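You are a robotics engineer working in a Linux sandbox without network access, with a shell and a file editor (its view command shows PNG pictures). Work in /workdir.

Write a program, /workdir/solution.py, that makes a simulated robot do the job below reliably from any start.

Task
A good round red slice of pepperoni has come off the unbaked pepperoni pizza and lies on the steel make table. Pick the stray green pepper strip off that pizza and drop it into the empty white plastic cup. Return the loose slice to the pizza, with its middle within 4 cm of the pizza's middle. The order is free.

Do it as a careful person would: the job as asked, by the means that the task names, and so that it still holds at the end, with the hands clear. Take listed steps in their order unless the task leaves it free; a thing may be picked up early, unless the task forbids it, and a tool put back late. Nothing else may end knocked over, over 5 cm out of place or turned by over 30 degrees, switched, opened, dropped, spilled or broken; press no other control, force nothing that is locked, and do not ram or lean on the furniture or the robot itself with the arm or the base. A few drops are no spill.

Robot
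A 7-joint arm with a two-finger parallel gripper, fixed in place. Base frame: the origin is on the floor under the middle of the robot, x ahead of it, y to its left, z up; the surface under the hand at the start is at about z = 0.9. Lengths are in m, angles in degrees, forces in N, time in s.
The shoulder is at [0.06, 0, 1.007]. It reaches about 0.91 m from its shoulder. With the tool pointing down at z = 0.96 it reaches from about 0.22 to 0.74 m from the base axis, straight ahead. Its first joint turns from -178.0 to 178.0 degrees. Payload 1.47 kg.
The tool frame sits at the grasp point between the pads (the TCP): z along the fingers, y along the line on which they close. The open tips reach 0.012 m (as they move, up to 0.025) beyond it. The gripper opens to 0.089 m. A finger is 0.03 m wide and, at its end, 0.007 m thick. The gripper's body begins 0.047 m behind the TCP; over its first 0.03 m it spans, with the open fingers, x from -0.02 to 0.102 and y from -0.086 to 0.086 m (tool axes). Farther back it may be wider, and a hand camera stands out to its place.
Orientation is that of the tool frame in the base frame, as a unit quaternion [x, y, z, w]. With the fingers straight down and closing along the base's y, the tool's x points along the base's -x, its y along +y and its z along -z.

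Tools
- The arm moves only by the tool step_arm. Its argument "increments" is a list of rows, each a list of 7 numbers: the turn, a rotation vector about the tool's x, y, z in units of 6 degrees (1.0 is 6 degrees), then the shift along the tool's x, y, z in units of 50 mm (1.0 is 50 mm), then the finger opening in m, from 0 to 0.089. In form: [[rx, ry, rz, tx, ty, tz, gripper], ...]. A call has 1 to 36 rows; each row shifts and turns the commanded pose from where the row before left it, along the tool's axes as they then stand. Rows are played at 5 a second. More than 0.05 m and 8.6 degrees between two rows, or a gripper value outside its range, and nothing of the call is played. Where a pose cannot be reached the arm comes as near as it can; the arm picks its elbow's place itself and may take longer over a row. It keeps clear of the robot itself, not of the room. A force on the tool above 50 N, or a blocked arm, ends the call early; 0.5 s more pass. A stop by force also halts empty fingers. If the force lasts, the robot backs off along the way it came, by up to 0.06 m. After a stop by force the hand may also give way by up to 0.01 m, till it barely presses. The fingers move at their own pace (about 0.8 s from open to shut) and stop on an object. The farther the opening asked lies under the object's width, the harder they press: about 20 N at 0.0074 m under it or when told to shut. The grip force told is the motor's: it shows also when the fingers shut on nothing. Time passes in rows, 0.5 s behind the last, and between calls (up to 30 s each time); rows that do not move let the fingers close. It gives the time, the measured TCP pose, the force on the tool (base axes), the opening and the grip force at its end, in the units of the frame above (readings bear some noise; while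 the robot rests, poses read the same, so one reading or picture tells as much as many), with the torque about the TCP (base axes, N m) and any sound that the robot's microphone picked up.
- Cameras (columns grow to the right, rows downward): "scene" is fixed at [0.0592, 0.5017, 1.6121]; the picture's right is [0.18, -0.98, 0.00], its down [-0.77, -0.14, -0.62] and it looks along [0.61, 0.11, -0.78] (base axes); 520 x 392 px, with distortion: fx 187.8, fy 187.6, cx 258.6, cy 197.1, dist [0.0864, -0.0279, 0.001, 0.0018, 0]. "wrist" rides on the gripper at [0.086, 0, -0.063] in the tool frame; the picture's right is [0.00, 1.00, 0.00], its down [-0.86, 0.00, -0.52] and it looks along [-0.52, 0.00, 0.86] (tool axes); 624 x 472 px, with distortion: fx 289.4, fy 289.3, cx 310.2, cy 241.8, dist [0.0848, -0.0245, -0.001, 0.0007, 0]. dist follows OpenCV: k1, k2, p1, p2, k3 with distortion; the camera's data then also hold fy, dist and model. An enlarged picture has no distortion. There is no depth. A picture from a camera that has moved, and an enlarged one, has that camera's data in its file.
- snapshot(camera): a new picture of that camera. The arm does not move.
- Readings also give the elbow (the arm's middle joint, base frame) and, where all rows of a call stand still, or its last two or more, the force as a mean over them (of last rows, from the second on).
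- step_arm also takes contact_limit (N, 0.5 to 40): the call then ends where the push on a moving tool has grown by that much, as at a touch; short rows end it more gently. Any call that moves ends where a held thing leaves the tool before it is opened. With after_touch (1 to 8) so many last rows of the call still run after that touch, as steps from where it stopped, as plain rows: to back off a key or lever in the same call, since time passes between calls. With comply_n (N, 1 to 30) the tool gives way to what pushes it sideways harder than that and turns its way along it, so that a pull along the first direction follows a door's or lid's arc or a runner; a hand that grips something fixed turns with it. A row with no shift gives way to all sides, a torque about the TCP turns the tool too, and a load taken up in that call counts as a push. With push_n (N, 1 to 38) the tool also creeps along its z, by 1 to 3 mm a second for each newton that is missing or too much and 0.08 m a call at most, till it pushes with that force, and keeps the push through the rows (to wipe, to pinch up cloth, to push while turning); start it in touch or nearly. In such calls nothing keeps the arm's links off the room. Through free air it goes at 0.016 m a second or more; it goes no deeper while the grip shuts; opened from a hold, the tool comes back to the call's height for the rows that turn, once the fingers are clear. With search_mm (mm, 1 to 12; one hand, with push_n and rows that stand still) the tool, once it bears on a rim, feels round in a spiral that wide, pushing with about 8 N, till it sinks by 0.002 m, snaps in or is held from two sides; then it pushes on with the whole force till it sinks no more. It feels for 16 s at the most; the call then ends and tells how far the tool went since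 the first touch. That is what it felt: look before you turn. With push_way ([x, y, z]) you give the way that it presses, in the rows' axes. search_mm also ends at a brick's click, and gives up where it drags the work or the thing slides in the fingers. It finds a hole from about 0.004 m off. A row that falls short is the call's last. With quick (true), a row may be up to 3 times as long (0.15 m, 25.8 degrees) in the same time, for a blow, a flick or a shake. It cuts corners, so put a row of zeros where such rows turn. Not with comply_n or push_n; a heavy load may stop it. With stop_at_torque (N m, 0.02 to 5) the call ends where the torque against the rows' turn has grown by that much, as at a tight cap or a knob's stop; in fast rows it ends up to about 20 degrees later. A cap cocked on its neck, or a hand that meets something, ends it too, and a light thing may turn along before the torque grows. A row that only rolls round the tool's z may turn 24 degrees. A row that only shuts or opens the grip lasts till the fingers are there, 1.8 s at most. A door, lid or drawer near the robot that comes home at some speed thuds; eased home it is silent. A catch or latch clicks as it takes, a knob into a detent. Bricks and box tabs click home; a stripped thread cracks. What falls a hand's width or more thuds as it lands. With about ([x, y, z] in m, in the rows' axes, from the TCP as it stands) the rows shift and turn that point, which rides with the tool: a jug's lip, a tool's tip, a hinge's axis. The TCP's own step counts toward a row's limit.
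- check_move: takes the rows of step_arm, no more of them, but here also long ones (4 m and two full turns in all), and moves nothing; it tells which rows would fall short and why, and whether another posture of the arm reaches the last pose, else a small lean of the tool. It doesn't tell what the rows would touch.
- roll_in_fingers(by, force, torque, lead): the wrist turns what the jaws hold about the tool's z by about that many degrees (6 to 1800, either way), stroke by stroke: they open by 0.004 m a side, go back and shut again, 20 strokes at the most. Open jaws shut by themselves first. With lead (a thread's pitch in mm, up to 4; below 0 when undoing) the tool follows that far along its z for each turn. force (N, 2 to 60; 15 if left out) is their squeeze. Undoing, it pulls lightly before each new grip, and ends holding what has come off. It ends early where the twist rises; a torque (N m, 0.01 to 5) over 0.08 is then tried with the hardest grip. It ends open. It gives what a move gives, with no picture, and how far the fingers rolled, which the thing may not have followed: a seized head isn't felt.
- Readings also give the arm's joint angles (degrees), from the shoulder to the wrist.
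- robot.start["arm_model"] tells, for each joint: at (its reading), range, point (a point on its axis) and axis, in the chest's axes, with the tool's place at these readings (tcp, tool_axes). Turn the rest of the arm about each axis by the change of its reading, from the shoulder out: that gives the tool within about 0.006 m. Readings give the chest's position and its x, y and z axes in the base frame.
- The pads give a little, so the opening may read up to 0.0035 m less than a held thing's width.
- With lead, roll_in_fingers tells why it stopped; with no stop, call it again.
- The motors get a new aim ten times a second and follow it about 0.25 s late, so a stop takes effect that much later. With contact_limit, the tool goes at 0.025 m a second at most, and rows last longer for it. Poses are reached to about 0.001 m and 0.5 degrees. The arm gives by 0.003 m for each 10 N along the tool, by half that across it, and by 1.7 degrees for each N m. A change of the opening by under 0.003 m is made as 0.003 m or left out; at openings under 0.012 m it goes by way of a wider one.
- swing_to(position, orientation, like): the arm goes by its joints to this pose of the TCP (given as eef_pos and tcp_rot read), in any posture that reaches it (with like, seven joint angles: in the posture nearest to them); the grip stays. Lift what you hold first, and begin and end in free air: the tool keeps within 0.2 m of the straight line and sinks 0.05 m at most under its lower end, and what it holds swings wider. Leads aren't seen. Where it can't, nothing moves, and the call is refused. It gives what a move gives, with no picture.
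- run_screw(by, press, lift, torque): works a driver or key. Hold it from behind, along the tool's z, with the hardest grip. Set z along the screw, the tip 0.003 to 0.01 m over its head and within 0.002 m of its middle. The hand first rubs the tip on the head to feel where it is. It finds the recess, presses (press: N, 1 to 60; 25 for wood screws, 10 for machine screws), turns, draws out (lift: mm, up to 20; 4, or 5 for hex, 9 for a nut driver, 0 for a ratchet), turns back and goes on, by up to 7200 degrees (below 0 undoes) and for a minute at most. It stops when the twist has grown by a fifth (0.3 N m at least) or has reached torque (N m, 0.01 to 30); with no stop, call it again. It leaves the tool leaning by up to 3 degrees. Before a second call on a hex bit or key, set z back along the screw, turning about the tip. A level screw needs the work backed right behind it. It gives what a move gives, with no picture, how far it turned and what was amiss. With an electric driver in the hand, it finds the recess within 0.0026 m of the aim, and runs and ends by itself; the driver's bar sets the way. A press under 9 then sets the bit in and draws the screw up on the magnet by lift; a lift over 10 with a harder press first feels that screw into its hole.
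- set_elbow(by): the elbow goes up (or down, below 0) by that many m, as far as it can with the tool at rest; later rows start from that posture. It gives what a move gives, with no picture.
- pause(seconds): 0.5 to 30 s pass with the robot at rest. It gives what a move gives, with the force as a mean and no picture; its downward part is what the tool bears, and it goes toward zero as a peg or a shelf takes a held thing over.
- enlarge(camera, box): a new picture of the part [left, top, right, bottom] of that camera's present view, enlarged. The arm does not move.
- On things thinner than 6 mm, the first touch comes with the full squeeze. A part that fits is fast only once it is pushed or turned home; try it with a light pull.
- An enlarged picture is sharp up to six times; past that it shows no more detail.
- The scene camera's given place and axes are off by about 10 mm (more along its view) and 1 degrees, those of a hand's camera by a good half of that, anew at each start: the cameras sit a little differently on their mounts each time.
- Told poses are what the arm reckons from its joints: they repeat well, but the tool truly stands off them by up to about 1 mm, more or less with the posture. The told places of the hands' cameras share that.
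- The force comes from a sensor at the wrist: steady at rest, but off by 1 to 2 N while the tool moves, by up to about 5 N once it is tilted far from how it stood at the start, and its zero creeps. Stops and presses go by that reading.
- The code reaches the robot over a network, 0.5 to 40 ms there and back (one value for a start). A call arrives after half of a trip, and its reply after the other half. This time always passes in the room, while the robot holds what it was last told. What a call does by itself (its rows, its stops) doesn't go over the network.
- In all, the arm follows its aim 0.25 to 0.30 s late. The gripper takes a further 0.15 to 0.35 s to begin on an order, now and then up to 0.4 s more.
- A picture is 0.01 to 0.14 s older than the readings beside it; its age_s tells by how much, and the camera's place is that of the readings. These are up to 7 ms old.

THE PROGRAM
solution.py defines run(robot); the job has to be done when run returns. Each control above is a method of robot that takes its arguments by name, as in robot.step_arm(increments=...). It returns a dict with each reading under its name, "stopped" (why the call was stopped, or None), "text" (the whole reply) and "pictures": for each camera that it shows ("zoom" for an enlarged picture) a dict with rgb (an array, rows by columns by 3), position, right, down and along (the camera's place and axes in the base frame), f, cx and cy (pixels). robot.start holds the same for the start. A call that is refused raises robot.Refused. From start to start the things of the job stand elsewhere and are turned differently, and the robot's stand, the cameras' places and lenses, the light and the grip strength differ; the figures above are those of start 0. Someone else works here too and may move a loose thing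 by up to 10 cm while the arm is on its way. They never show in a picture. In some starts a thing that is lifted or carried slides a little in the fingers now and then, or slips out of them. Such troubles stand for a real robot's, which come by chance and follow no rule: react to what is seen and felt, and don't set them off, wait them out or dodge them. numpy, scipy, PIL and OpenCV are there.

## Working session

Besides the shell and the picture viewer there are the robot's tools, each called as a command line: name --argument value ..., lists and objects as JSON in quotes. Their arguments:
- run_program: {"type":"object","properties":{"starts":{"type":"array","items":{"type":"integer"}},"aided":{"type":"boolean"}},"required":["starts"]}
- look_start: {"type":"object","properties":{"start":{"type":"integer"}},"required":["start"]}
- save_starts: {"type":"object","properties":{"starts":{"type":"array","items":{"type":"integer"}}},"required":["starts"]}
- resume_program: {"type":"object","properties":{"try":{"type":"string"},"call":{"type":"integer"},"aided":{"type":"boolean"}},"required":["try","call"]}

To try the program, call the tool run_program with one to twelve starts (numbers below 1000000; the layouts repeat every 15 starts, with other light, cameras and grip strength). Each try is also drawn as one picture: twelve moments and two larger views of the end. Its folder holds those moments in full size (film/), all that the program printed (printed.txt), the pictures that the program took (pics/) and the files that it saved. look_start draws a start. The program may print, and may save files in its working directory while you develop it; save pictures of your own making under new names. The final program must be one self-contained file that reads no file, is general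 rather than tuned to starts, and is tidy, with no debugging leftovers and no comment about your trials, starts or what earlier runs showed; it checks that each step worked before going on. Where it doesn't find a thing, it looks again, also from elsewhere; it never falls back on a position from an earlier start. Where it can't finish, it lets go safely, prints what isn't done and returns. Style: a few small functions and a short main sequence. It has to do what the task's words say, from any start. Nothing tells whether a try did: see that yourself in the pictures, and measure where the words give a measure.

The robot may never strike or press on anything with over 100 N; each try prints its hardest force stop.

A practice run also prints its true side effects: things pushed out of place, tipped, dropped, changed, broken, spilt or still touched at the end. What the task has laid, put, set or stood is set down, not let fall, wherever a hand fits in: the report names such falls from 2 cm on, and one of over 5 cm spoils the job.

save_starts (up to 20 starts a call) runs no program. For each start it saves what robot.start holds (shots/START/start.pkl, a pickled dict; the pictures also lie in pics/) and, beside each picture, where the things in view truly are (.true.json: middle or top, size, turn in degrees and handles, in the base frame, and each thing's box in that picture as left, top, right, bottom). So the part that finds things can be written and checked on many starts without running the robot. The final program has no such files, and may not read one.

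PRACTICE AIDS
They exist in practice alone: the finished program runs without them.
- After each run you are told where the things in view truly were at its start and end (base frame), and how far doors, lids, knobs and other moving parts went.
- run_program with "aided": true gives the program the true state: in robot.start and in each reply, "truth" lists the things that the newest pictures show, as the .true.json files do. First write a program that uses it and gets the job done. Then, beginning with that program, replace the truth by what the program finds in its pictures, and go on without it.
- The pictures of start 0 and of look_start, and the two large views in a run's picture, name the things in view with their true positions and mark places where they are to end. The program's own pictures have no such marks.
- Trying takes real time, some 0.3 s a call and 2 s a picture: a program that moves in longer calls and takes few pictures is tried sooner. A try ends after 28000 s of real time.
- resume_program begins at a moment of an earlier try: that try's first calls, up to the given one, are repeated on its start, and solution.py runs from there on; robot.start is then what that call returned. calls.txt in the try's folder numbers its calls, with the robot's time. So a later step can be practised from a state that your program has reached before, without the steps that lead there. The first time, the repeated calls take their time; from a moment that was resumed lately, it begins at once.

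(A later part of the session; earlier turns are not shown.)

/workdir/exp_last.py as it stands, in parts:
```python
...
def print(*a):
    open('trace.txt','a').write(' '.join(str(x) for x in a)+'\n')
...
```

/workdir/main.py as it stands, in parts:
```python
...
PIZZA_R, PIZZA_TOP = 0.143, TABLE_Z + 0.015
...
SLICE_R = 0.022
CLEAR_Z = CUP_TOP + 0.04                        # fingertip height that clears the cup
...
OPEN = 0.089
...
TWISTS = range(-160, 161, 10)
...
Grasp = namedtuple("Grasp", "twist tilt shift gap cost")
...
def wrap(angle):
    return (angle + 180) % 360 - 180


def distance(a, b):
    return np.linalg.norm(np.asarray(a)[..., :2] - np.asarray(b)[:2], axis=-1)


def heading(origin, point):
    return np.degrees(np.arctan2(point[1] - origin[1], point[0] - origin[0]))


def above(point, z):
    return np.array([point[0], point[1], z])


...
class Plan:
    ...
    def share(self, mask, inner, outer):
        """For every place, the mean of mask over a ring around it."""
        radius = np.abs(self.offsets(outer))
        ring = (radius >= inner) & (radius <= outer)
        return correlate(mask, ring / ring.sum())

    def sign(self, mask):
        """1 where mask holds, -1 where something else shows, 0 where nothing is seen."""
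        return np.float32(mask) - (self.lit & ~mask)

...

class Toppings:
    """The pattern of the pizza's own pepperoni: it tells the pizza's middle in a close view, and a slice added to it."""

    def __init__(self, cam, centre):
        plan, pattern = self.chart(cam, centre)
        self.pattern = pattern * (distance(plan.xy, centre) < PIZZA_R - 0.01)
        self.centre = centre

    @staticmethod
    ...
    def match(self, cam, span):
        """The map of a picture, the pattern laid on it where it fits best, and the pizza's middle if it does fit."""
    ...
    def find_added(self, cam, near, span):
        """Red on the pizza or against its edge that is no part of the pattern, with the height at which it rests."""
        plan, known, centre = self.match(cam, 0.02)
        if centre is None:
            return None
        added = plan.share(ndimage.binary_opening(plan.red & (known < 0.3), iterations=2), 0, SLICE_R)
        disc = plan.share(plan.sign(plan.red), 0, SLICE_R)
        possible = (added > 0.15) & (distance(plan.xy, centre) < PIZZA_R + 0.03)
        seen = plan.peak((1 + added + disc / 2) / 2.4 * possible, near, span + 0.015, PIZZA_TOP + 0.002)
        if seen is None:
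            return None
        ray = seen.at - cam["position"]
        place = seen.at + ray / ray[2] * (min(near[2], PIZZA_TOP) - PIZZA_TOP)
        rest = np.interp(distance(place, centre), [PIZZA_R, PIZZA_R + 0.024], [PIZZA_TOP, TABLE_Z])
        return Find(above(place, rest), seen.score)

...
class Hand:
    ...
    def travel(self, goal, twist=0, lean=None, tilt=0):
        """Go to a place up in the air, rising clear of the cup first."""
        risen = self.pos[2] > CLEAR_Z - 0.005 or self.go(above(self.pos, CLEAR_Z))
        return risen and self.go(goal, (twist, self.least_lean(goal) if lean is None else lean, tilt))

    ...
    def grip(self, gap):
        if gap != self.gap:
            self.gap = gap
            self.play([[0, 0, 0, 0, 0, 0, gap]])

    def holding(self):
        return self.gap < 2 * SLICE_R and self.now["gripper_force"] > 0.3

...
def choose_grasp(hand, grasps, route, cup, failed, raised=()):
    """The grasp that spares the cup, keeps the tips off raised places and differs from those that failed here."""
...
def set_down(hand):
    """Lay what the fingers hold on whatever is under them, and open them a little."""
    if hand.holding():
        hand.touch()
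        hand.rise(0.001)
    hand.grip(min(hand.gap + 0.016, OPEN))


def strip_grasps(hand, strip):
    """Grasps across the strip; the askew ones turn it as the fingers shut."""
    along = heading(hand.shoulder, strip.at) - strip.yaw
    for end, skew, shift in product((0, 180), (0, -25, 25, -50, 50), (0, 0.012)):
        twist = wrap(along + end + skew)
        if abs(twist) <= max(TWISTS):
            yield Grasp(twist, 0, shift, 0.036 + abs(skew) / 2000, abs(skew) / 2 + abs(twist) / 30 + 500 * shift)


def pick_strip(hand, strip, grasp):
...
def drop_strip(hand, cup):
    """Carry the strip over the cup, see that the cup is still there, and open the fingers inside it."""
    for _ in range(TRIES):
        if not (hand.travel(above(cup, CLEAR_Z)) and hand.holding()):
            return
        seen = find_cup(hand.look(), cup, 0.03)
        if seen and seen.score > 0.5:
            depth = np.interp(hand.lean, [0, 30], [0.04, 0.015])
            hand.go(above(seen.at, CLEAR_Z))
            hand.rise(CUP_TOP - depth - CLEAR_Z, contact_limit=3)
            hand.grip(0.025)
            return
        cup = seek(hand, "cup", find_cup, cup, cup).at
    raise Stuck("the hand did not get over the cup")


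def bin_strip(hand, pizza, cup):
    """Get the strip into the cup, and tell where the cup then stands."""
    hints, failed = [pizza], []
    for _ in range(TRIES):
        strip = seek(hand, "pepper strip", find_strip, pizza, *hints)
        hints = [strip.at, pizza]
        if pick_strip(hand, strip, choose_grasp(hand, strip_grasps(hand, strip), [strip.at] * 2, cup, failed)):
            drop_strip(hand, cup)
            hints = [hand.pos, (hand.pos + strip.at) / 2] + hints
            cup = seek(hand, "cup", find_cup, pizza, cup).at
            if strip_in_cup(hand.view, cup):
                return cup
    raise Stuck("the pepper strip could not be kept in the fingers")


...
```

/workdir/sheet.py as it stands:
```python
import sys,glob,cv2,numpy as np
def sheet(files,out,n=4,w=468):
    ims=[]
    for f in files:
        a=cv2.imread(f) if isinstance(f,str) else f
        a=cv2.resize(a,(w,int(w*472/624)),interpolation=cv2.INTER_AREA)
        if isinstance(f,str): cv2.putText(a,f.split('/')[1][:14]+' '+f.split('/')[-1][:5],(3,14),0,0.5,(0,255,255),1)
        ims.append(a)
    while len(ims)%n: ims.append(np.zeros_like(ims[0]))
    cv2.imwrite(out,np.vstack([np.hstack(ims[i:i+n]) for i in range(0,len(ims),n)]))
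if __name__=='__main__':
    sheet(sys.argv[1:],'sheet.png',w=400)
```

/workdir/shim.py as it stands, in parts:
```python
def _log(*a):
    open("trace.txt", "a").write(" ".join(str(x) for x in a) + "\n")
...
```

View /workdir/sheet.png

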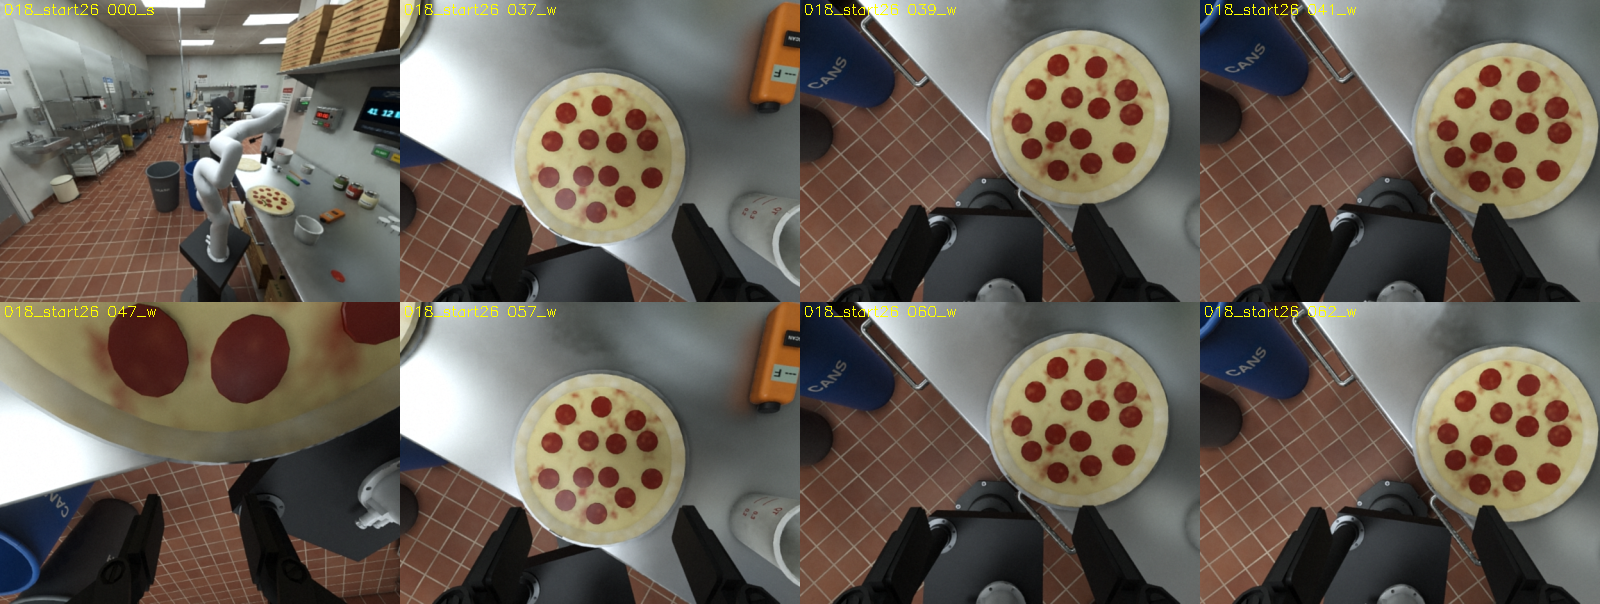

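```bash
cd /workdir && cp main.py main_v3.py && python3 - <<'E'
s=open('main.py').read()
def rep(a,b):
    global s
    assert s.count(a)==1,a
    s=s.replace(a,b)
rep('''        """Red on the pizza or against its edge that is no part of the pattern, with the height at which it rests."""''',
'''        """A lone red patch on or against the pizza that is no part of the pattern, with the height at which it rests."""''')
rep('''        added = plan.share(ndimage.binary_opening(plan.red & (known < 0.3), iterations=2), 0, SLICE_R)
        disc = plan.share(plan.sign(plan.red), 0, SLICE_R)
        possible = (added > 0.15) & (distance(plan.xy, centre) < PIZZA_R + 0.03)
''','''        new, out = ndimage.binary_opening(plan.red & (known < 0.3), iterations=2), distance(plan.xy, centre)
        added, disc = plan.share(new, 0, SLICE_R), plan.share(plan.sign(plan.red), 0, SLICE_R)
        floor = plan.share(plan.red & (out > PIZZA_R), SLICE_R + 0.008, SLICE_R + 0.025)
        possible = (added > 0.15) & (out < PIZZA_R + 0.03) & (floor < 0.06)
''')
rep('''        plan, known, centre = self.match(cam, 0.02)
        if centre is None:
            return ()
        if place[2] < PIZZA_TOP:
            return plan.xy[distance(plan.xy, centre) < PIZZA_R]
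        return plan.xy[ndimage.binary_opening(known > 0.5, iterations=6)]
''','''        plan, known, centre = self.match(cam, 0.02)
        if centre is None or place[2] < PIZZA_TOP:
            return crust(self.centre)
        return plan.xy[ndimage.binary_opening(known > 0.5, iterations=6)]
''')
rep('''class Toppings:''','''def crust(pizza):
    """The square millimetres along the pizza's edge."""
    cells = np.mgrid[-PIZZA_R:PIZZA_R:0.001, -PIZZA_R:PIZZA_R:0.001].reshape(2, -1).T
    return pizza[:2] + cells[np.abs(np.linalg.norm(cells, axis=1) - PIZZA_R + 0.02) < 0.02]


class Toppings:''')
rep('''    def holding(self):''','''    def release(self):
        self.grip(min(self.now["finger_gap"] + 0.012, OPEN))

    def holding(self):''')
rep('''    hand.grip(min(hand.gap + 0.016, OPEN))''','''    hand.release()''')
rep('''            hand.grip(0.025)
''','''            hand.release()
''')
rep('''    """Grasps across the strip; the askew ones turn it as the fingers shut."""
    along = heading(hand.shoulder, strip.at) - strip.yaw
    for end, skew, shift in product((0, 180), (0, -25, 25, -50, 50), (0, 0.012)):
        twist = wrap(along + end + skew)
        if abs(twist) <= max(TWISTS):
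            yield Grasp(twist, 0, shift, 0.036 + abs(skew) / 2000, abs(skew) / 2 + abs(twist) / 30 + 500 * shift)
''','''    """Grasps across the strip; the askew ones turn it as the fingers shut, or take it by its ends."""
    along = heading(hand.shoulder, strip.at) - strip.yaw
    for skew, shift in product(range(0, 360, 15), (0, -0.012, 0.012)):
        twist, askew = wrap(along + skew), abs(np.sin(np.radians(skew)))
        if abs(twist) <= max(TWISTS):
            yield Grasp(twist, 0, shift, 0.036 + 0.036 * askew, 40 * askew + abs(twist) / 30 + 500 * abs(shift))
''')
rep('''        if pick_strip(hand, strip, choose_grasp(hand, strip_grasps(hand, strip), [strip.at] * 2, cup, failed)):
''','''        raised = crust(pizza) if distance(strip.at, pizza) > PIZZA_R else ()
        if pick_strip(hand, strip, choose_grasp(hand, strip_grasps(hand, strip), [strip.at] * 2, cup, failed, raised)):
''')
open('main.py','w').write(s)
E
cat shots/0/pics/000_wrist.true.json 2>/dev/null | head -70; ls shots/0 shots/0/pics; sed -n '/^def choose_grasp/,/^def straddle/p' main.py
```

```text
{"time_s": 0.0, "things": [{"name": "green pepper strip", "centre": [0.301, 0.428, 0.916], "size": [0.058, 0.017, 0.008], "yaw": -51.0, "tilt": 0, "foot_top_z": [0.912, 0.92], "box": [444, 99, 494, 136]}, {"name": "cheese cup", "centre": [0.653, 0.349, 0.945], "size": [0.1, 0.1, 0.09], "yaw": 40.0, "tilt": 0, "foot_top_z": [0.9, 0.99], "box": [349, 297, 416, 375]}, {"name": "pepperoni slice", "centre": [0.488, 0.194, 0.901], "size": [0.044, 0.044, 0.003], "yaw": 86.0, "tilt": 0, "foot_top_z": [0.9, 0.903], "box": [277, 231, 303, 254]}, {"name": "unbaked pepperoni pizza", "centre": [0.305, 0.503, 0.909], "size": [0.286, 0.286, 0.011], "yaw": 20.0, "tilt": 0, "foot_top_z": [0.904, 0.915], "box": [408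, -8, 640, 224]}, {"name": "pizza screen", "centre": [0.305, 0.503, 0.902], "size": [0.305, 0.305, 0.004], "yaw": -45.0, "tilt": 0, "foot_top_z": [0.9, 0.904], "box": [401, -7, 606, 227]}]}shots/0:
pics
start.pkl

shots/0/pics:
000_scene.json
000_scene.png
000_scene.true.json
000_wrist.json
000_wrist.png
000_wrist.true.json
def choose_grasp(hand, grasps, route, cup, failed, raised=()):
    """The grasp that spares the cup, keeps the tips off raised places and differs from those that failed here."""
    def cost(grasp):
        turn = hand.frame(route[0], grasp.twist).as_matrix()
        aimed = np.add(route, grasp.shift * turn[:, 0])
        x, y = np.abs((np.reshape(raised, (-1, 2)) - aimed[0, :2]) @ turn[:2, :2]).T
        underfoot = np.sum((x < (0.0065 if grasp.tilt else 0.017)) & (np.abs(y - grasp.gap / 2) < 0.008))
        repeats = sum(distance(place, route[0]) < 0.02 and abs(grasp.twist - tried.twist) < 15
                      and grasp.tilt == tried.tilt for place, tried in failed)
        return -clearance(hand, aimed, cup, grasp.twist, grasp.tilt), grasp.cost + underfoot + 20 * repeats

    grasp = min(grasps, key=cost)
    if cost(grasp)[0] > 0:
        raise Stuck("it lies too close to the cup for the hand")
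    failed.append((route[0], grasp))
    return grasp


def straddle(hand, find, thing, grasp):
```

```bash
cd /workdir && cat > force_strip.py <<'E'

_drop = drop_strip
_S = dict(n=0, rng=None, pizza=None, fails=0)
_bin = bin_strip
def bin_strip(hand, pizza, cup):
    _S["pizza"] = pizza
    return _bin(hand, pizza, cup)
def drop_strip(hand, cup):
    _S["rng"] = _S["rng"] or np.random.default_rng(int(hand.home[0] * 1e5))
    if _S["n"] >= 6: return _drop(hand, cup)
    _S["n"] += 1
    g, p = _S["rng"], _S["pizza"]
    u = (p - cup)[:2] / distance(p, cup)
    u = Rot.from_euler("z", g.uniform(-15, 15), degrees=True).apply([*u, 0])
    at = cup + u * g.uniform(0.062, 0.095) if _S["n"] % 2 else p - u * g.uniform(0.150, 0.17)
    hand.travel(above(at, CLEAR_Z), g.uniform(-90, 90))
    _log("RELEASE", _S["n"], round(distance(at, cup), 3), round(distance(at, p), 3), hand.holding())
    hand.release()
TRIES = 24
E
cat main.py shim.py force_strip.py > solution.py; cat > ev3.py <<'E'
import sys,glob,re,numpy as np
for d in sorted(glob.glob(f'runs/{sys.argv[1]}_*')):
    print(d);out=[];pz=cup=None;prev=''
    for l in open(d+'/trace.txt'):
        v=lambda: np.array(eval(l[l.index('['):l.index(']')+1]))
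        if l.startswith('seek pizza'): pz=v()
        if l.startswith('seek cup'): cup=v()
        if l.startswith('seek pepper'):
            p=v(); out.append('c%.0f p%.0f'%(np.linalg.norm((p-cup)[:2])*1000,np.linalg.norm((p-pz)[:2])*1000))
        if l.startswith('choose_grasp'): out.append(' '.join(l.split()[1:]))
        if l.startswith('straddle'): out.append('S'+l.split()[-1][0]+('z%.0f'%(float(prev.split(']')[0].split(',')[-1])*1000-900) if prev.startswith('  t') else ''))
        if l.startswith('pick_strip'): out.append('P'+l.split()[-1][0]+' '+' '.join(prev.split()[7:9])+'\n')
        if l.startswith('RELEASE'): out.append(l)
        if l.startswith('strip_in_cup  True'): out.append('INCUP\n')
        prev=l
    print(' '.join(out), open(d+'/printed.txt').read()[-200:])
E
```

```text
(no output)
```

run_program --starts '[26,23,27,21]'

```text
start 26: the program ran to its end; ended at 328 s after 179 calls; force stops 0; side effects: none; picture: runs/019_start26/film.png
truly, at the start (base frame, m): green pepper strip middle [0.167, 0.365, 0.916], turned -51.0 degrees; cheese cup middle [0.396, 0.273, 0.945], turned -152.0 degrees; pepperoni slice middle [0.525, 0.165, 0.901], turned -160.0 degrees; unbaked pepperoni pizza middle [0.17, 0.439, 0.909], turned 20.0 degrees; pizza screen middle [0.17, 0.439, 0.902], turned -45.0 degrees
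truly, at the end (base frame, m): cheese cup middle [0.402, 0.262, 0.945], turned -149.0 degrees; pepperoni slice middle [0.173, 0.44, 0.916], turned -102.0 degrees; unbaked pepperoni pizza middle [0.169, 0.438, 0.909], turned 19.0 degrees; pizza screen middle [0.17, 0.439, 0.902], turned -45.0 degrees; make table right drawer middle [0.29, 0.361, 0.764], slid to 0.0 (shut 0.0, open 0.343); infrared thermometer middle [0.48, 0.517, 0.916], turned 155.0 degrees; infrared thermometer button middle [0.488, 0.536, 0.935], slid to -0.0 (shut 0.0, open 0.002)
truly, parts that move: make table right drawer slides from 0 (shut) to 343 (open) mm: 0 at the start, 0 to 0 on the way, 0 at the end; infrared thermometer button slides from 0 (shut) to 2 (open) mm: -0 at the start, -0 to -0 on the way, -0 at the end; takeaway wing box lid turns from 0 (shut) to 150 (open) degrees: -0 at the start, -0 to -0 on the way, -0 at the end; pizza box lid turns from 0 (shut) to 115 (open) degrees: -0 at the start, -0 to -0 on the way, -0 at the end; make table left drawer slides from 0 (shut) to 343 (open) mm: 0 at the start, 0 to 0 on the way, 0 at the end

start 23: the program ran to its end; ended at 481 s after 239 calls; force stops 0; side effects: none; picture: runs/019_start23/film.png
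truly, at the start (base frame, m): green pepper strip middle [0.257, 0.344, 0.916], turned -51.0 degrees; cheese cup middle [0.675, 0.222, 0.945], turned -18.0 degrees; pepperoni slice middle [0.496, 0.085, 0.901], turned 110.0 degrees; unbaked pepperoni pizza middle [0.261, 0.418, 0.909], turned 20.0 degrees; pizza screen middle [0.261, 0.418, 0.902], turned -45.0 degrees
truly, at the end (base frame, m): cheese cup middle [0.675, 0.222, 0.945], turned -18.0 degrees; pepperoni slice middle [0.259, 0.418, 0.916], turned 162.0 degrees; unbaked pepperoni pizza middle [0.259, 0.417, 0.909], turned 19.0 degrees; pizza screen middle [0.261, 0.418, 0.902], turned -45.0 degrees; infrared thermometer middle [0.57, 0.496, 0.916], turned 155.0 degrees; infrared thermometer button middle [0.579, 0.515, 0.935], slid to -0.0 (shut 0.0, open 0.002)
truly, parts that move: make table right drawer slides from 0 (shut) to 343 (open) mm: 0 at the start, 0 to 0 on the way, 0 at the end; infrared thermometer button slides from 0 (shut) to 2 (open) mm: -0 at the start, -0 to -0 on the way, -0 at the end; takeaway wing box lid turns from 0 (shut) to 150 (open) degrees: -0 at the start, -0 to -0 on the way, -0 at the end; ticket print button slides from 0 (shut) to 2 (open) mm: -0 at the start, -0 to -0 on the way, -0 at the end; probe thermometer button slides from 0 (shut) to 2 (open) mm: -0 at the start, -0 to -0 on the way, -0 at the end

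start 27: the program ran to its end; ended at 612 s after 292 calls; force stops 0; side effects: none; picture: runs/019_start27/film.png
truly, at the start (base frame, m): green pepper strip middle [0.224, 0.377, 0.916], turned -51.0 degrees; cheese cup middle [0.54, 0.125, 0.945], turned -133.0 degrees; pepperoni slice middle [0.461, 0.247, 0.901], turned 127.0 degrees; unbaked pepperoni pizza middle [0.228, 0.451, 0.909], turned 20.0 degrees; pizza screen middle [0.228, 0.451, 0.902], turned -45.0 degrees
truly, at the end (base frame, m): green pepper strip middle [0.56, 0.113, 0.908], turned -102.0 degrees; cheese cup middle [0.569, 0.115, 0.945], turned -138.0 degrees; pepperoni slice middle [0.225, 0.46, 0.916], turned 165.0 degrees; unbaked pepperoni pizza middle [0.224, 0.46, 0.909], turned 20.0 degrees; pizza screen middle [0.227, 0.452, 0.902], turned -45.0 degrees; infrared thermometer middle [0.537, 0.529, 0.916], turned 155.0 degrees; infrared thermometer button middle [0.546, 0.548, 0.935], slid to -0.0 (shut 0.0, open 0.002)
truly, parts that move: make table right drawer slides from 0 (shut) to 343 (open) mm: 0 at the start, 0 to 0 on the way, 0 at the end; infrared thermometer button slides from 0 (shut) to 2 (open) mm: -0 at the start, -0 to -0 on the way, -0 at the end; takeaway wing box lid turns from 0 (shut) to 150 (open) degrees: -0 at the start, -0 to -0 on the way, -0 at the end

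start 21: the program ran to its end; ended at 384 s after 199 calls; force stops 0; side effects: none; picture: runs/019_start21/film.png
truly, at the start (base frame, m): green pepper strip middle [0.204, 0.402, 0.916], turned -51.0 degrees; cheese cup middle [0.696, 0.294, 0.945], turned 83.0 degrees; pepperoni slice middle [0.53, 0.182, 0.901], turned 17.0 degrees; unbaked pepperoni pizza middle [0.208, 0.477, 0.909], turned 20.0 degrees; pizza screen middle [0.208, 0.477, 0.902], turned -45.0 degrees
truly, at the end (base frame, m): cheese cup middle [0.696, 0.212, 0.945], turned 81.0 degrees; pepperoni slice middle [0.209, 0.478, 0.916], turned 68.0 degrees; unbaked pepperoni pizza middle [0.207, 0.476, 0.909], turned 19.0 degrees; pizza screen middle [0.208, 0.477, 0.902], turned -45.0 degrees; infrared thermometer middle [0.517, 0.555, 0.916], turned 155.0 degrees; infrared thermometer button middle [0.526, 0.574, 0.935], slid to -0.0 (shut 0.0, open 0.002)
truly, parts that move: make table right drawer slides from 0 (shut) to 343 (open) mm: 0 at the start, 0 to 0 on the way, 0 at the end; infrared thermometer button slides from 0 (shut) to 2 (open) mm: -0 at the start, -0 to -0 on the way, -0 at the end; takeaway wing box lid turns from 0 (shut) to 150 (open) degrees: -0 at the start, -0 to -0 on the way, -0 at the end; ticket print button slides from 0 (shut) to 2 (open) mm: -0 at the start, -0 to -0 on the way, -0 at the end; ticket printer lid turns from 0 (shut) to 88 (open) degrees: -0 at the start, -0 to -0 on the way, -0 at the end; probe thermometer button slides from 0 (shut) to 2 (open) mm: -0 at the start, -0 to -0 on the way, -0 at the end
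```

```bash
cd /workdir && python3 ev3.py 019; grep -n "cup" runs/019_start21/trace.txt | head -40; grep -n "seek cup" runs/019_start27/trace.txt runs/019_start26/trace.txt
```

```text
runs/019_start21
c508 p77 tw-59 ti0 sh0 g36 STz15 PT g16.3/13.3 f7.2
 RELEASE 1 0.065 0.457 False
 c312 p217 tw7 ti0 sh0 g36 STz0 PT g16.3/13.3 f7.8
 RELEASE 2 0.358 0.165 True
 c445 p220 tw25 ti0 sh0 g36 SF PF 
 c445 p221 tw-155 ti0 sh0 g36 STz2 PT g16.3/13.3 f6.9
 RELEASE 3 0.08 0.442 False
 c90 p457 tw-155 ti0 sh12 g61 STz-3 PF g4.8/5.0 f0.1
 c63 p472 tw-156 ti0 sh12 g61 STz-3 PT g13.1/5.0 f23.7
 RELEASE 4 0.363 0.159 True
 c481 p78 tw-47 ti0 sh0 g36 STz15 PT g16.3/13.3 f7.0
 RELEASE 5 0.094 0.463 True
 c116 p440 tw-92 ti0 sh12 g45 STz-1 PT g16.6/13.3 f10.1
 RELEASE 6 0.402 0.159 True
 c398 p165 tw46 ti0 sh12 g36 STz4 PT g16.3/13.3 f7.4
 INCUP
 tw-120 ti0 sh0 g52 STz-1 
runs/019_start23
c437 p76 tw-69 ti0 sh0 g36 STz15 PT g16.3/13.3 f6.5
 RELEASE 1 0.086 0.376 True
 c128 p342 tw-56 ti0 sh12 g45 STz0 PT g17.5/13.3 f9.7
 RELEASE 2 0.308 0.154 True
 c305 p156 tw49 ti0 sh12 g36 STz5 PT g17.3/13.3 f6.6
 RELEASE 3 0.066 0.395 True
 c132 p344 tw-146 ti0 sh0 g36 SF PF 
 c132 p344 tw-131 ti0 sh0 g45 SF PF 
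 c132 p344 tw-116 ti0 sh0 g54 SF PF 
 c132 p344 tw-131 ti0 sh0 g45 SF PF 
 c132 p344 tw-116 ti0 sh0 g54 SF PF 
 c131 p345 tw-100 ti0 sh12 g61 SF PF 
 c132 p344 tw-146 ti0 sh0 g36 SF PF 
 c132 p344 tw-147 ti0 sh0 g36 SF PF 
 c132 p344 tw154 ti0 sh12 g67 STz-4 PT g7.9/5.0 f5.8
 RELEASE 4 0.294 0.165 True
 c406 p57 tw-58 ti0 sh0 g36 STz15 PT g7.7/5.0 f7.3
 RELEASE 5 0.094 0.365 True
 c95 p363 tw-152 ti0 sh12 g54 STz-1 PT g7.9/5.0 f5.2
 RELEASE 6 0.305 0.152 True
 c253 p206 tw35 ti0 sh0 g36 STz1 PT g16.3/13.3 f6.8
 INCUP
 tw-110 ti0 sh0 g52 STz-1 
runs/019_start26
c248 p77 tw-56 ti0 sh0 g36 STz15 PT g16.4/13.3 f7.8
 RELEASE 1 0.087 0.193 True
 c86 p197 tw-71 ti0 sh12 g36 STz0 PT g16.4/13.3 f9.5
 RELEASE 2 0.118 0.163 True
 c131 p294 tw-149 ti0 sh0 g36 STz0 PT g16.4/13.3 f7.5
 RELEASE 3 0.094 0.187 True
 c197 p185 tw-25 ti0 sh0 g36 STz0 PT g16.4/13.3 f7.8
 RELEASE 4 0.121 0.169 True
 c118 p171 tw-54 ti0 sh0 g36 STz0 PT g7.6/5.0 f9.0
 RELEASE 5 0.084 0.199 True
 c72 p211 tw-108 ti0 sh12 g67 STz-5 PT g7.6/5.0 f20.9
 RELEASE 6 0.128 0.153 True
 c77 p218 tw-91 ti0 sh12 g54 STz-2 PT g16.0/13.3 f9.8
 INCUP
 tw10 ti0 sh0 g52 STz-1 
runs/019_start27
c403 p75 tw-63 ti0 sh0 g36 STz15 PT g16.4/13.3 f7.8
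 RELEASE 1 0.092 0.359 True
 c129 p330 tw-85 ti0 sh0 g36 STz0 PT g16.4/13.3 f7.6
 RELEASE 2 0.293 0.162 True
 c159 p319 tw-51 ti0 sh0 g36 STz1 PT g7.5/5.0 f21.3
 RELEASE 3 0.083 0.367 True
 c84 p368 tw-99 ti0 sh12 g71 STz-6 PF g12.5/13.3 f0.0
 c83 p369 tw-129 ti0 sh12 g71 STz-5 PF g12.5/13.3 f0.1
 c83 p369 tw-99 ti0 sh12 g71 STz-5 PF g12.7/13.3 f0.0
 c83 p368 tw-130 ti0 sh12 g71 STz-6 PF g12.7/13.3 f0.0
 c83 p368 tw-96 ti0 sh12 g71 STz-5 PF g12.7/13.3 f0.1
 c83 p369 tw-114 ti0 sh12 g72 STz-6 PF g0.8/13.3 f0.1
 c83 p369 tw-114 ti0 sh12 g72 STz-6 PF g12.7/13.3 f0.1
 c84 p368 tw-84 ti0 sh12 g67 STz-5 PT g7.5/5.0 f8.3
 RELEASE 4 0.292 0.16 True
 c325 p158 tw86 ti0 sh12 g67 STz-1 PF g3.9/5.0 f0.1
 c325 p158 tw-92 ti0 sh-12 g67 STz-5 PT g13.5/13.3 f0.9
 RELEASE 5 0.089 0.391 True
 c107 p378 tw-65 ti0 sh0 g36 STz0 PT g16.4/13.3 f7.2
 RELEASE 6 0.328 0.157 True
 c332 p161 tw69 ti0 sh12 g36 STz5 PT g16.9/13.3 f10.3
 INCUP
 tw-110 ti0 sh0 g52 STz-1 
6:find_cup  [0.706, 0.291, 0.99] s0.79 y0
7:find_cup  [0.721, 0.291, 0.99] s0.61 y0
9:find_cup  [0.7, 0.297, 0.99] s0.90 y0
10:seek cup [0.7, 0.297, 0.99] s0.90 y0
35:find_cup  [0.698, 0.295, 0.99] s0.87 y0
36:seek cup [0.698, 0.295, 0.99] s0.87 y0
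37:strip_in_cup  False
60:find_cup  [0.699, 0.296, 0.99] s0.88 y0
61:seek cup [0.699, 0.296, 0.99] s0.88 y0
62:strip_in_cup  False
99:find_cup  [0.698, 0.294, 0.99] s0.87 y0
100:seek cup [0.698, 0.294, 0.99] s0.87 y0
101:strip_in_cup  False
146:find_cup  [0.697, 0.211, 0.99] s0.89 y0
148:find_cup  [0.697, 0.214, 0.99] s0.88 y0
149:seek cup [0.697, 0.214, 0.99] s0.88 y0
150:strip_in_cup  False
175:find_cup  [0.698, 0.214, 0.99] s0.86 y0
176:seek cup [0.698, 0.214, 0.99] s0.86 y0
177:strip_in_cup  False
200:find_cup  [0.697, 0.214, 0.99] s0.87 y0
201:seek cup [0.697, 0.214, 0.99] s0.87 y0
202:strip_in_cup  False
221:find_cup  [0.696, 0.214, 0.99] s0.61 y0
228:find_cup  [0.695, 0.211, 0.99] s0.85 y0
229:seek cup [0.695, 0.211, 0.99] s0.85 y0
230:strip_in_cup  True
runs/019_start27/trace.txt:10:seek cup [0.54, 0.128, 0.99] s0.87 y0
runs/019_start27/trace.txt:36:seek cup [0.541, 0.128, 0.99] s0.87 y0
runs/019_start27/trace.txt:63:seek cup [0.54, 0.128, 0.99] s0.88 y0
runs/019_start27/trace.txt:91:seek cup [0.541, 0.127, 0.99] s0.87 y0
runs/019_start27/trace.txt:243:seek cup [0.569, 0.117, 0.99] s0.89 y0
runs/019_start27/trace.txt:287:seek cup [0.57, 0.116, 0.99] s0.88 y0
runs/019_start27/trace.txt:312:seek cup [0.57, 0.116, 0.99] s0.88 y0
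runs/019_start27/trace.txt:340:seek cup [0.57, 0.116, 0.99] s0.88 y0
runs/019_start26/trace.txt:10:seek cup [0.397, 0.273, 0.99] s0.87 y0
runs/019_start26/trace.txt:36:seek cup [0.397, 0.273, 0.99] s0.87 y0
runs/019_start26/trace.txt:61:seek cup [0.397, 0.273, 0.99] s0.88 y0
runs/019_start26/trace.txt:88:seek cup [0.397, 0.272, 0.99] s0.88 y0
runs/019_start26/trace.txt:115:seek cup [0.397, 0.272, 0.99] s0.90 y0
runs/019_start26/trace.txt:141:seek cup [0.397, 0.272, 0.99] s0.89 y0
runs/019_start26/trace.txt:167:seek cup [0.405, 0.263, 0.99] s0.88 y0
runs/019_start26/trace.txt:197:seek cup [0.403, 0.262, 0.99] s0.90 y0
```

```bash
cd /workdir && sed -n 99,149p runs/019_start21/trace.txt | cut -c1-130; grep -n snapshot runs/019_start21/calls.txt | sed -n 10,24p; grep -n -A14 "RELEASE 3" runs/019_start23/trace.txt | tail -3;  sed -n '/RELEASE 3/,/RELEASE 4/p' runs/019_start23/trace.txt | sed -n 10,42p | cut -c1-130
```

```text
find_cup  [0.698, 0.294, 0.99] s0.87 y0
seek cup [0.698, 0.294, 0.99] s0.87 y0
strip_in_cup  False
  t136 n3 [0.602, 0.3185, 1.0996] tw0 l31 g89.0/89.0 f0.0 Fz-0.9 
find_strip  [0.614, 0.268, 0.9] s1.00 y46
  t137 n2 [0.5866, 0.2548, 1.0996] tw0 l31 g89.0/89.0 f0.0 Fz-0.9 
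find_strip  [0.613, 0.263, 0.9] s1.00 y45
seek pepper strip [0.613, 0.263, 0.9] s1.00 y45
choose_grasp  tw-155 ti0 sh12 g61
  t143 n26 [0.6012, 0.2625, 1.0301] tw-155 l0 g89.0/89.0 f0.1 Fz-0.1 
  t144 n1 [0.6009, 0.2629, 1.0297] tw-155 l0 g60.8/61.5 f0.1 Fz-0.1 
  t149 n4 [0.6007, 0.2629, 0.9196] tw-155 l0 g60.8/61.5 f0.0 Fz-0.3 
find_strip  [0.614, 0.263, 0.9] s1.00 y43
  t150 n1 [0.6022, 0.2628, 0.9199] tw-155 l0 g60.8/61.5 f0.0 Fz0.2 
  t151 n1 [0.6025, 0.2627, 0.9198] tw-155 l0 g60.8/61.5 f0.0 Fz-0.1 
  t162 n57 [0.6022, 0.2628, 0.8969] tw-155 l0 g60.8/61.5 f0.4 Fz0.3 stopped in row 12: the force on the tool
straddle  True
  t162 n1 [0.602, 0.263, 0.9018] tw-155 l0 g60.8/61.5 f0.1 Fz-0.2 
  t164 n1 [0.6023, 0.2631, 0.9017] tw-155 l0 g13.1/13.3 f0.2 Fz-0.2 
  t165 n1 [0.6023, 0.2631, 0.9017] tw-155 l0 g4.8/5.0 f0.1 Fz-0.2 
  t166 n3 [0.6017, 0.2631, 0.9211] tw-155 l0 g4.8/5.0 f0.1 Fz-0.3 
pick_strip  False
  t167 n4 [0.602, 0.2633, 1.0295] tw-155 l0 g4.8/5.0 f0.1 Fz-0.6 
  t173 n26 [0.585, 0.2507, 1.1002] tw0 l31 g4.8/5.0 f0.1 Fz-0.6 
  t175 n1 [0.585, 0.2506, 1.1] tw0 l31 g89.0/89.0 f0.1 Fz-0.8 
find_strip  [0.637, 0.278, 0.9] s1.00 y47
seek pepper strip [0.637, 0.278, 0.9] s1.00 y47
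choose_grasp  tw-156 ti0 sh12 g61
  t181 n26 [0.6248, 0.2776, 1.0294] tw-156 l2 g89.0/89.0 f0.2 Fz-0.7 
  t183 n1 [0.6246, 0.2773, 1.0298] tw-156 l2 g61.4/61.5 f0.1 Fz-0.4 
  t188 n4 [0.6249, 0.2778, 0.92] tw-156 l0 g61.4/61.5 f0.1 Fz-0.3 
find_strip  [0.639, 0.277, 0.9] s1.00 y44
  t188 n1 [0.6268, 0.2761, 0.9199] tw-156 l0 g61.4/61.5 f0.1 Fz-0.2 
  t189 n1 [0.6268, 0.2763, 0.92] tw-156 l0 g61.4/61.5 f0.0 Fz-0.2 
  t200 n57 [0.6271, 0.2768, 0.8967] tw-156 l0 g61.4/61.5 f0.1 Fz0.0 stopped in row 13: the force on the tool
straddle  True
  t201 n1 [0.6269, 0.2767, 0.9006] tw-156 l0 g61.4/61.5 f0.1 Fz-0.2 
  t202 n1 [0.627, 0.2769, 0.9013] tw-156 l0 g14.1/13.3 f2.1 Fz-0.2 
  t204 n1 [0.627, 0.2769, 0.9013] tw-156 l0 g13.1/5.0 f23.9 Fz-0.2 
  t205 n3 [0.6264, 0.2765, 0.9215] tw-156 l0 g13.1/5.0 f23.7 Fz-0.6 
pick_strip  True
  t206 n4 [0.6273, 0.2769, 1.0306] tw-156 l2 g13.1/5.0 f24.3 Fz-0.1 
  t211 n21 [0.3614, 0.4287, 1.0303] tw-14 l0 g13.1/5.0 f23.2 Fz-0.3 
RELEASE 4 0.363 0.159 True
  t212 n1 [0.3615, 0.4286, 1.0302] tw-14 l0 g25.0/25.1 f0.0 Fz-0.3 
  t215 n10 [0.6714, 0.2821, 1.1] tw0 l31 g25.0/25.1 f0.1 Fz-0.3 
  t216 n1 [0.6714, 0.2818, 1.0999] tw0 l31 g89.0/89.0 f0.0 Fz-0.7 
find_cup  [0.697, 0.211, 0.99] s0.89 y0
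  t218 n3 [0.6691, 0.2027, 1.0999] tw0 l31 g89.0/89.0 f0.1 Fz-0.5 
find_cup  [0.697, 0.214, 0.99] s0.88 y0
seek cup [0.697, 0.214, 0.99] s0.88 y0
45:45 79.5 s snapshot
47:47 81.1 s snapshot
51:51 90.5 s snapshot
55:55 95.1 s snapshot
59:59 107.6 s snapshot
72:72 134.7 s snapshot
74:74 136.1 s snapshot
76:76 137.1 s snapshot
80:80 149.4 s snapshot
92:92 175.1 s snapshot
96:96 187.6 s snapshot
110:110 216.4 s snapshot
112:112 217.7 s snapshot
114:114 221.5 s snapshot
116:116 222.7 s snapshot
95-choose_grasp  tw-146 ti0 sh0 g36
96-  t119 n26 [0.5425, 0.2217, 1.0298] tw-146 l0 g88.3/89.0 f0.0 Fz-0.3 
97-  t121 n1 [0.5423, 0.2217, 1.0297] tw-146 l0 g36.0/36.0 f0.0 Fz-0.2 
  t114 n3 [0.5203, 0.2111, 1.0998] tw0 l31 g88.3/89.0 f0.1 Fz0.2 
find_strip  [0.543, 0.222, 0.9] s1.00 y171
seek pepper strip [0.543, 0.222, 0.9] s1.00 y171
choose_grasp  tw-146 ti0 sh0 g36
  t119 n26 [0.5425, 0.2217, 1.0298] tw-146 l0 g88.3/89.0 f0.0 Fz-0.3 
  t121 n1 [0.5423, 0.2217, 1.0297] tw-146 l0 g36.0/36.0 f0.0 Fz-0.2 
  t126 n4 [0.5427, 0.2217, 0.9198] tw-146 l0 g36.0/36.0 f0.1 Fz0.0 
find_strip  None
straddle  False
pick_strip  False
  t127 n4 [0.5422, 0.2208, 1.0298] tw-146 l0 g36.0/36.0 f0.1 Fz-0.4 
  t133 n26 [0.5152, 0.2088, 1.0999] tw0 l31 g36.0/36.0 f0.0 Fz0.1 
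  t135 n1 [0.5152, 0.2088, 1.1] tw0 l31 g88.8/89.0 f0.0 Fz0.1 
find_strip  [0.543, 0.222, 0.9] s1.00 y171
seek pepper strip [0.543, 0.222, 0.9] s1.00 y171
choose_grasp  tw-131 ti0 sh0 g45
  t140 n21 [0.5425, 0.2215, 1.0298] tw-131 l0 g88.8/89.0 f0.1 Fz0.0 
  t141 n1 [0.5424, 0.2212, 1.0302] tw-131 l0 g45.1/45.3 f0.1 Fz0.3 
  t146 n4 [0.5424, 0.2217, 0.9204] tw-131 l0 g45.1/45.3 f0.1 Fz0.0 
find_strip  None
straddle  False
pick_strip  False
  t147 n4 [0.5424, 0.2214, 1.0307] tw-131 l0 g45.1/45.3 f0.1 Fz-0.1 
  t152 n21 [0.5155, 0.2091, 1.1002] tw0 l31 g45.1/45.3 f0.1 Fz0.2 
  t154 n1 [0.5155, 0.2092, 1.1003] tw0 l31 g88.3/89.0 f0.1 Fz0.2 
find_strip  [0.543, 0.222, 0.9] s1.00 y171
seek pepper strip [0.543, 0.222, 0.9] s1.00 y171
choose_grasp  tw-116 ti0 sh0 g54
  t158 n21 [0.5423, 0.2219, 1.03] tw-116 l0 g88.3/89.0 f0.1 Fz0.0 
  t160 n1 [0.5426, 0.2214, 1.0307] tw-116 l0 g53.5/54.0 f0.0 Fz0.1 
  t165 n4 [0.543, 0.2215, 0.9202] tw-116 l0 g53.5/54.0 f0.0 Fz0.4 
find_strip  None
straddle  False
```

```bash
cd /workdir && ls runs/019_start23/pics | grep png | tr '\n' ' ' | cut -c1-700; echo; grep snapshot runs/019_start23/calls.txt | sed -n 14,24p;  grep snapshot runs/019_start27/calls.txt | sed -n 14,36p; sed -n '/RELEASE 3/,/RELEASE 4/p' runs/019_start27/trace.txt | sed -n 10,32p | cut -c1-130
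```

```text
000_scene.png 000_wrist.png 003_wrist.png 005_wrist.png 008_wrist.png 010_wrist.png 015_wrist.png 031_wrist.png 033_wrist.png 035_wrist.png 041_wrist.png 057_wrist.png 060_wrist.png 065_wrist.png 079_wrist.png 082_wrist.png 084_wrist.png 090_wrist.png 095_wrist.png 100_wrist.png 105_wrist.png 110_wrist.png 114_wrist.png 119_wrist.png 124_wrist.png 129_wrist.png 133_wrist.png 138_wrist.png 143_wrist.png 148_wrist.png 152_wrist.png 157_wrist.png 162_wrist.png 167_wrist.png 183_wrist.png 185_wrist.png 187_wrist.png 191_wrist.png 205_wrist.png 207_wrist.png 212_wrist.png 227_wrist.png 230_wrist.png 232_wrist.png 236_wrist.png 247_wrist.png 254_wrist.png 256_wrist.png 259_wrist.png 263_wrist.png 

65 112.1 s snapshot
67 113.5 s snapshot
71 126.0 s snapshot
75 134.6 s snapshot
79 145.8 s snapshot
83 153.6 s snapshot
87 164.7 s snapshot
91 172.5 s snapshot
95 183.7 s snapshot
99 191.3 s snapshot
103 202.7 s snapshot
67 119.6 s snapshot
69 121.0 s snapshot
73 131.6 s snapshot
84 156.0 s snapshot
88 167.3 s snapshot
99 192.3 s snapshot
103 202.6 s snapshot
114 227.5 s snapshot
118 238.7 s snapshot
129 263.9 s snapshot
133 274.3 s snapshot
144 298.8 s snapshot
148 310.0 s snapshot
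159 336.2 s snapshot
163 347.3 s snapshot
174 372.8 s snapshot
178 382.6 s snapshot
192 413.0 s snapshot
194 415.4 s snapshot
198 426.1 s snapshot
210 449.4 s snapshot
214 459.3 s snapshot
227 487.0 s snapshot
seek pepper strip [0.478, 0.183, 0.9] s1.00 y47
choose_grasp  tw-99 ti0 sh12 g71
  t125 n17 [0.4725, 0.1922, 1.0298] tw-99 l0 g88.9/89.0 f0.1 Fz0.1 
  t127 n1 [0.4725, 0.1919, 1.0296] tw-99 l0 g70.7/70.8 f0.0 Fz-0.2 
  t132 n4 [0.4719, 0.1919, 0.9196] tw-99 l0 g70.7/70.8 f0.0 Fz-0.1 
find_strip  [0.483, 0.181, 0.9] s1.00 y47
  t132 n1 [0.4769, 0.1899, 0.9196] tw-99 l0 g70.7/70.8 f0.0 Fz-0.2 
  t133 n1 [0.4767, 0.19, 0.9196] tw-99 l0 g70.7/70.8 f0.1 Fz-0.5 
  t145 n57 [0.4764, 0.1901, 0.8945] tw-99 l0 g70.7/70.8 f0.1 Fz0.3 stopped in row 19: the force on the tool
straddle  True
  t146 n1 [0.4766, 0.19, 0.9005] tw-99 l0 g70.7/70.8 f0.0 Fz-0.4 
  t148 n1 [0.4803, 0.1913, 0.9138] tw-99 l0 g15.6/13.3 f6.0 Fz20.8 
  t149 n3 [0.4771, 0.1899, 0.9206] tw-99 l0 g12.5/13.3 f0.0 Fz-0.3 stopped in row 3: the held thing left th
pick_strip  False
  t150 n4 [0.4766, 0.1896, 1.0296] tw-99 l0 g12.5/13.3 f0.0 Fz-0.3 
  t154 n17 [0.4507, 0.1704, 1.0996] tw0 l31 g12.5/13.3 f0.1 Fz0.1 
  t156 n1 [0.4506, 0.1705, 1.0994] tw0 l31 g88.9/89.0 f0.1 Fz-0.1 
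find_strip  [0.481, 0.185, 0.9] s1.00 y47
seek pepper strip [0.481, 0.185, 0.9] s1.00 y47
choose_grasp  tw-129 ti0 sh12 g71
  t161 n21 [0.4701, 0.1907, 1.0292] tw-129 l0 g88.9/89.0 f0.0 Fz0.1 
  t162 n1 [0.4701, 0.1911, 1.0291] tw-129 l0 g70.7/70.8 f0.0 Fz-0.1 
  t167 n4 [0.4704, 0.191, 0.9192] tw-129 l0 g70.7/70.8 f0.0 Fz0.1 
```

```bash
cd /workdir && ls runs/019_start21/pics | grep png | tr '\n' ' ' | cut -c200-500; echo; ls runs/019_start27/pics | grep png | tr '\n' ' ' | cut -c200-500; python3 - <<'E'
import glob
from sheet import sheet
a=sorted(glob.glob('runs/019_start23/pics/*wrist.png'));b=sorted(glob.glob('runs/019_start27/pics/*wrist.png'));c=sorted(glob.glob('runs/019_start21/pics/*wrist.png'))
sheet(a[15:19]+b[15:19]+c[17:21]+c[21:25],'sheet.png',w=400)
E
```

```text
_wrist.png 074_wrist.png 090_wrist.png 092_wrist.png 094_wrist.png 099_wrist.png 114_wrist.png 119_wrist.png 135_wrist.png 137_wrist.png 139_wrist.png 142_wrist.png 146_wrist.png 160_wrist.png 162_wrist.png 167_wrist.png 181_wrist.png 183_wrist.png 188_wrist.png 198_wrist.png 206_wrist.png 208_wrist.

_wrist.png 085_wrist.png 087_wrist.png 092_wrist.png 106_wrist.png 111_wrist.png 124_wrist.png 129_wrist.png 141_wrist.png 146_wrist.png 159_wrist.png 163_wrist.png 176_wrist.png 180_wrist.png 192_wrist.png 197_wrist.png 209_wrist.png 214_wrist.png 229_wrist.png 231_wrist.png 236_wrist.png 249_wrist.
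```

View /workdir/sheet.png

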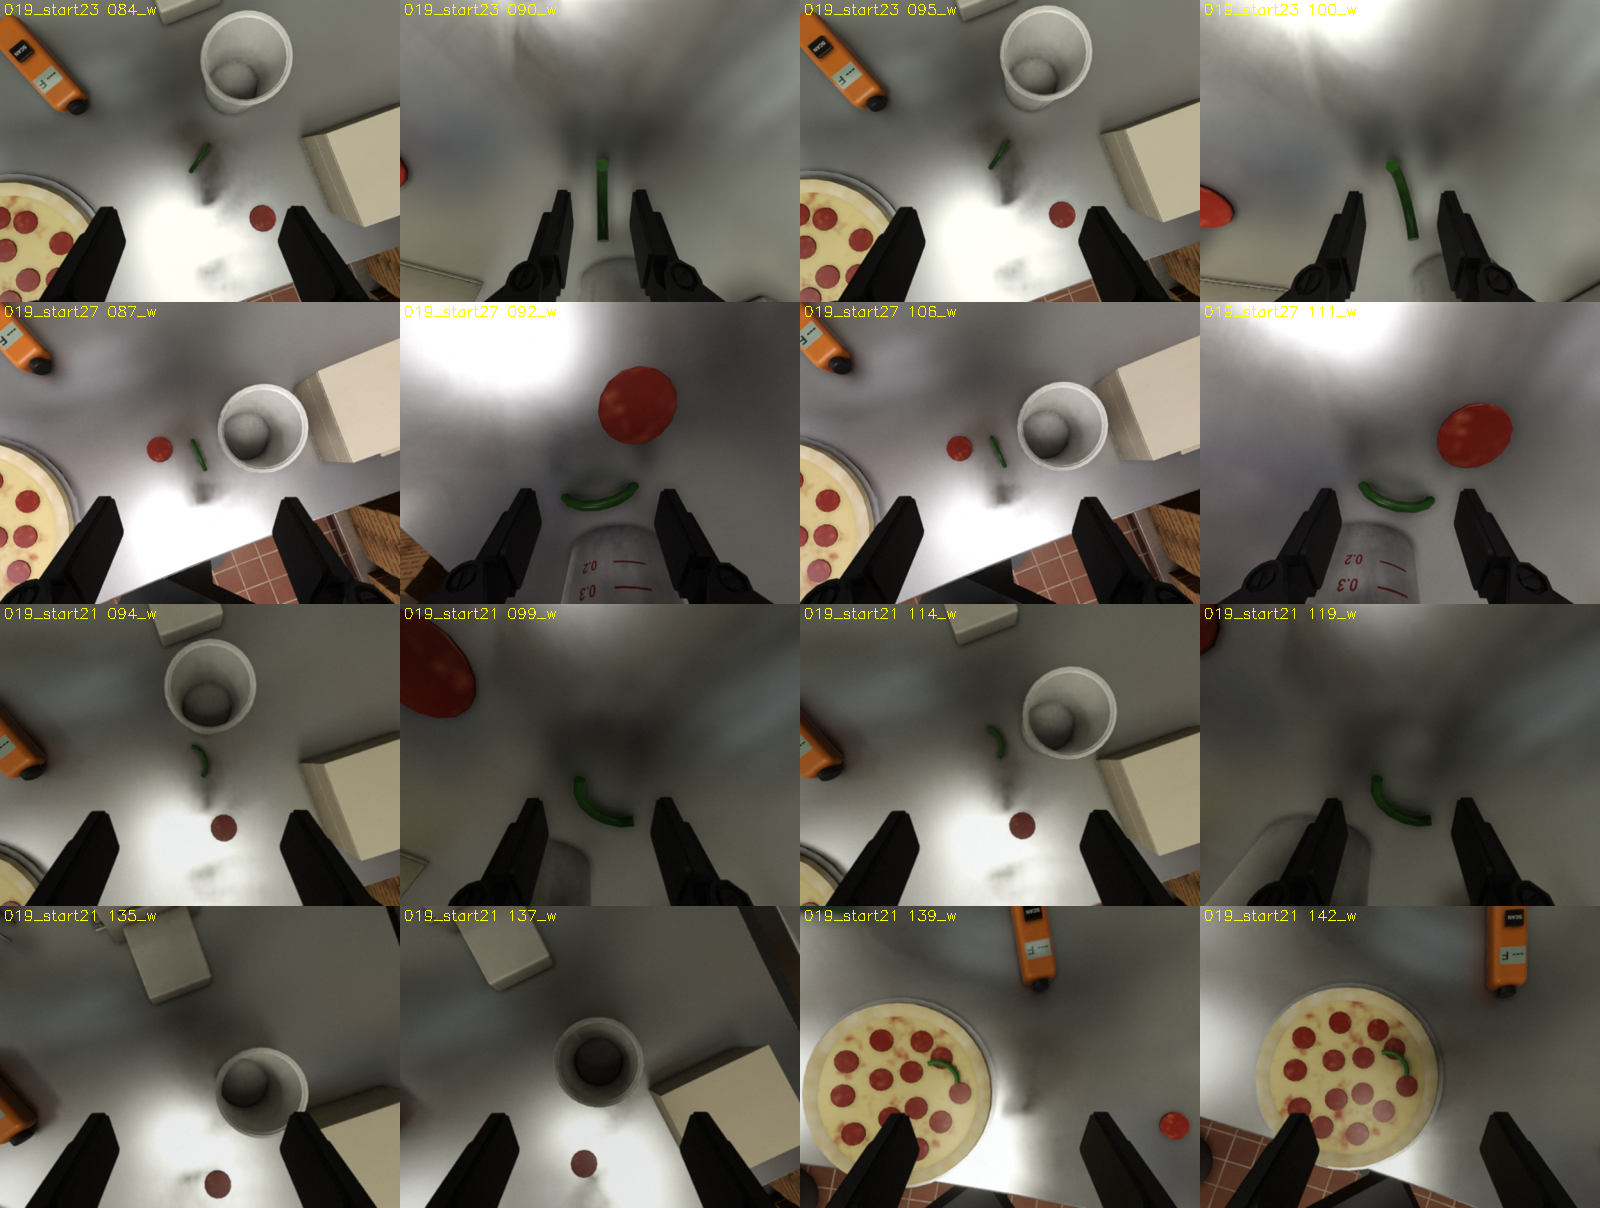

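```bash
cd /workdir && sed -n 90,112p runs/019_start21/calls.txt; cat > solution.py <<'E'
def run(robot):
    robot.snapshot(camera="scene")
    robot.snapshot(camera="wrist")
E
```

```text
90 173.2 s step_arm
91 175.1 s step_arm
92 175.1 s snapshot
93 181.2 s step_arm
94 182.6 s step_arm
95 187.6 s step_arm
96 187.6 s snapshot
97 188.4 s step_arm
98 189.1 s step_arm
99 196.9 s step_arm
100 200.1 s step_arm
101 200.8 s step_arm
102 202.4 s step_arm
103 203.6 s step_arm
104 204.7 s step_arm
105 206.3 s step_arm
106 211.1 s step_arm
107 212.2 s step_arm
108 214.8 s step_arm
109 216.3 s step_arm
110 216.4 s snapshot
111 217.7 s step_arm
112 217.7 s snapshot
```

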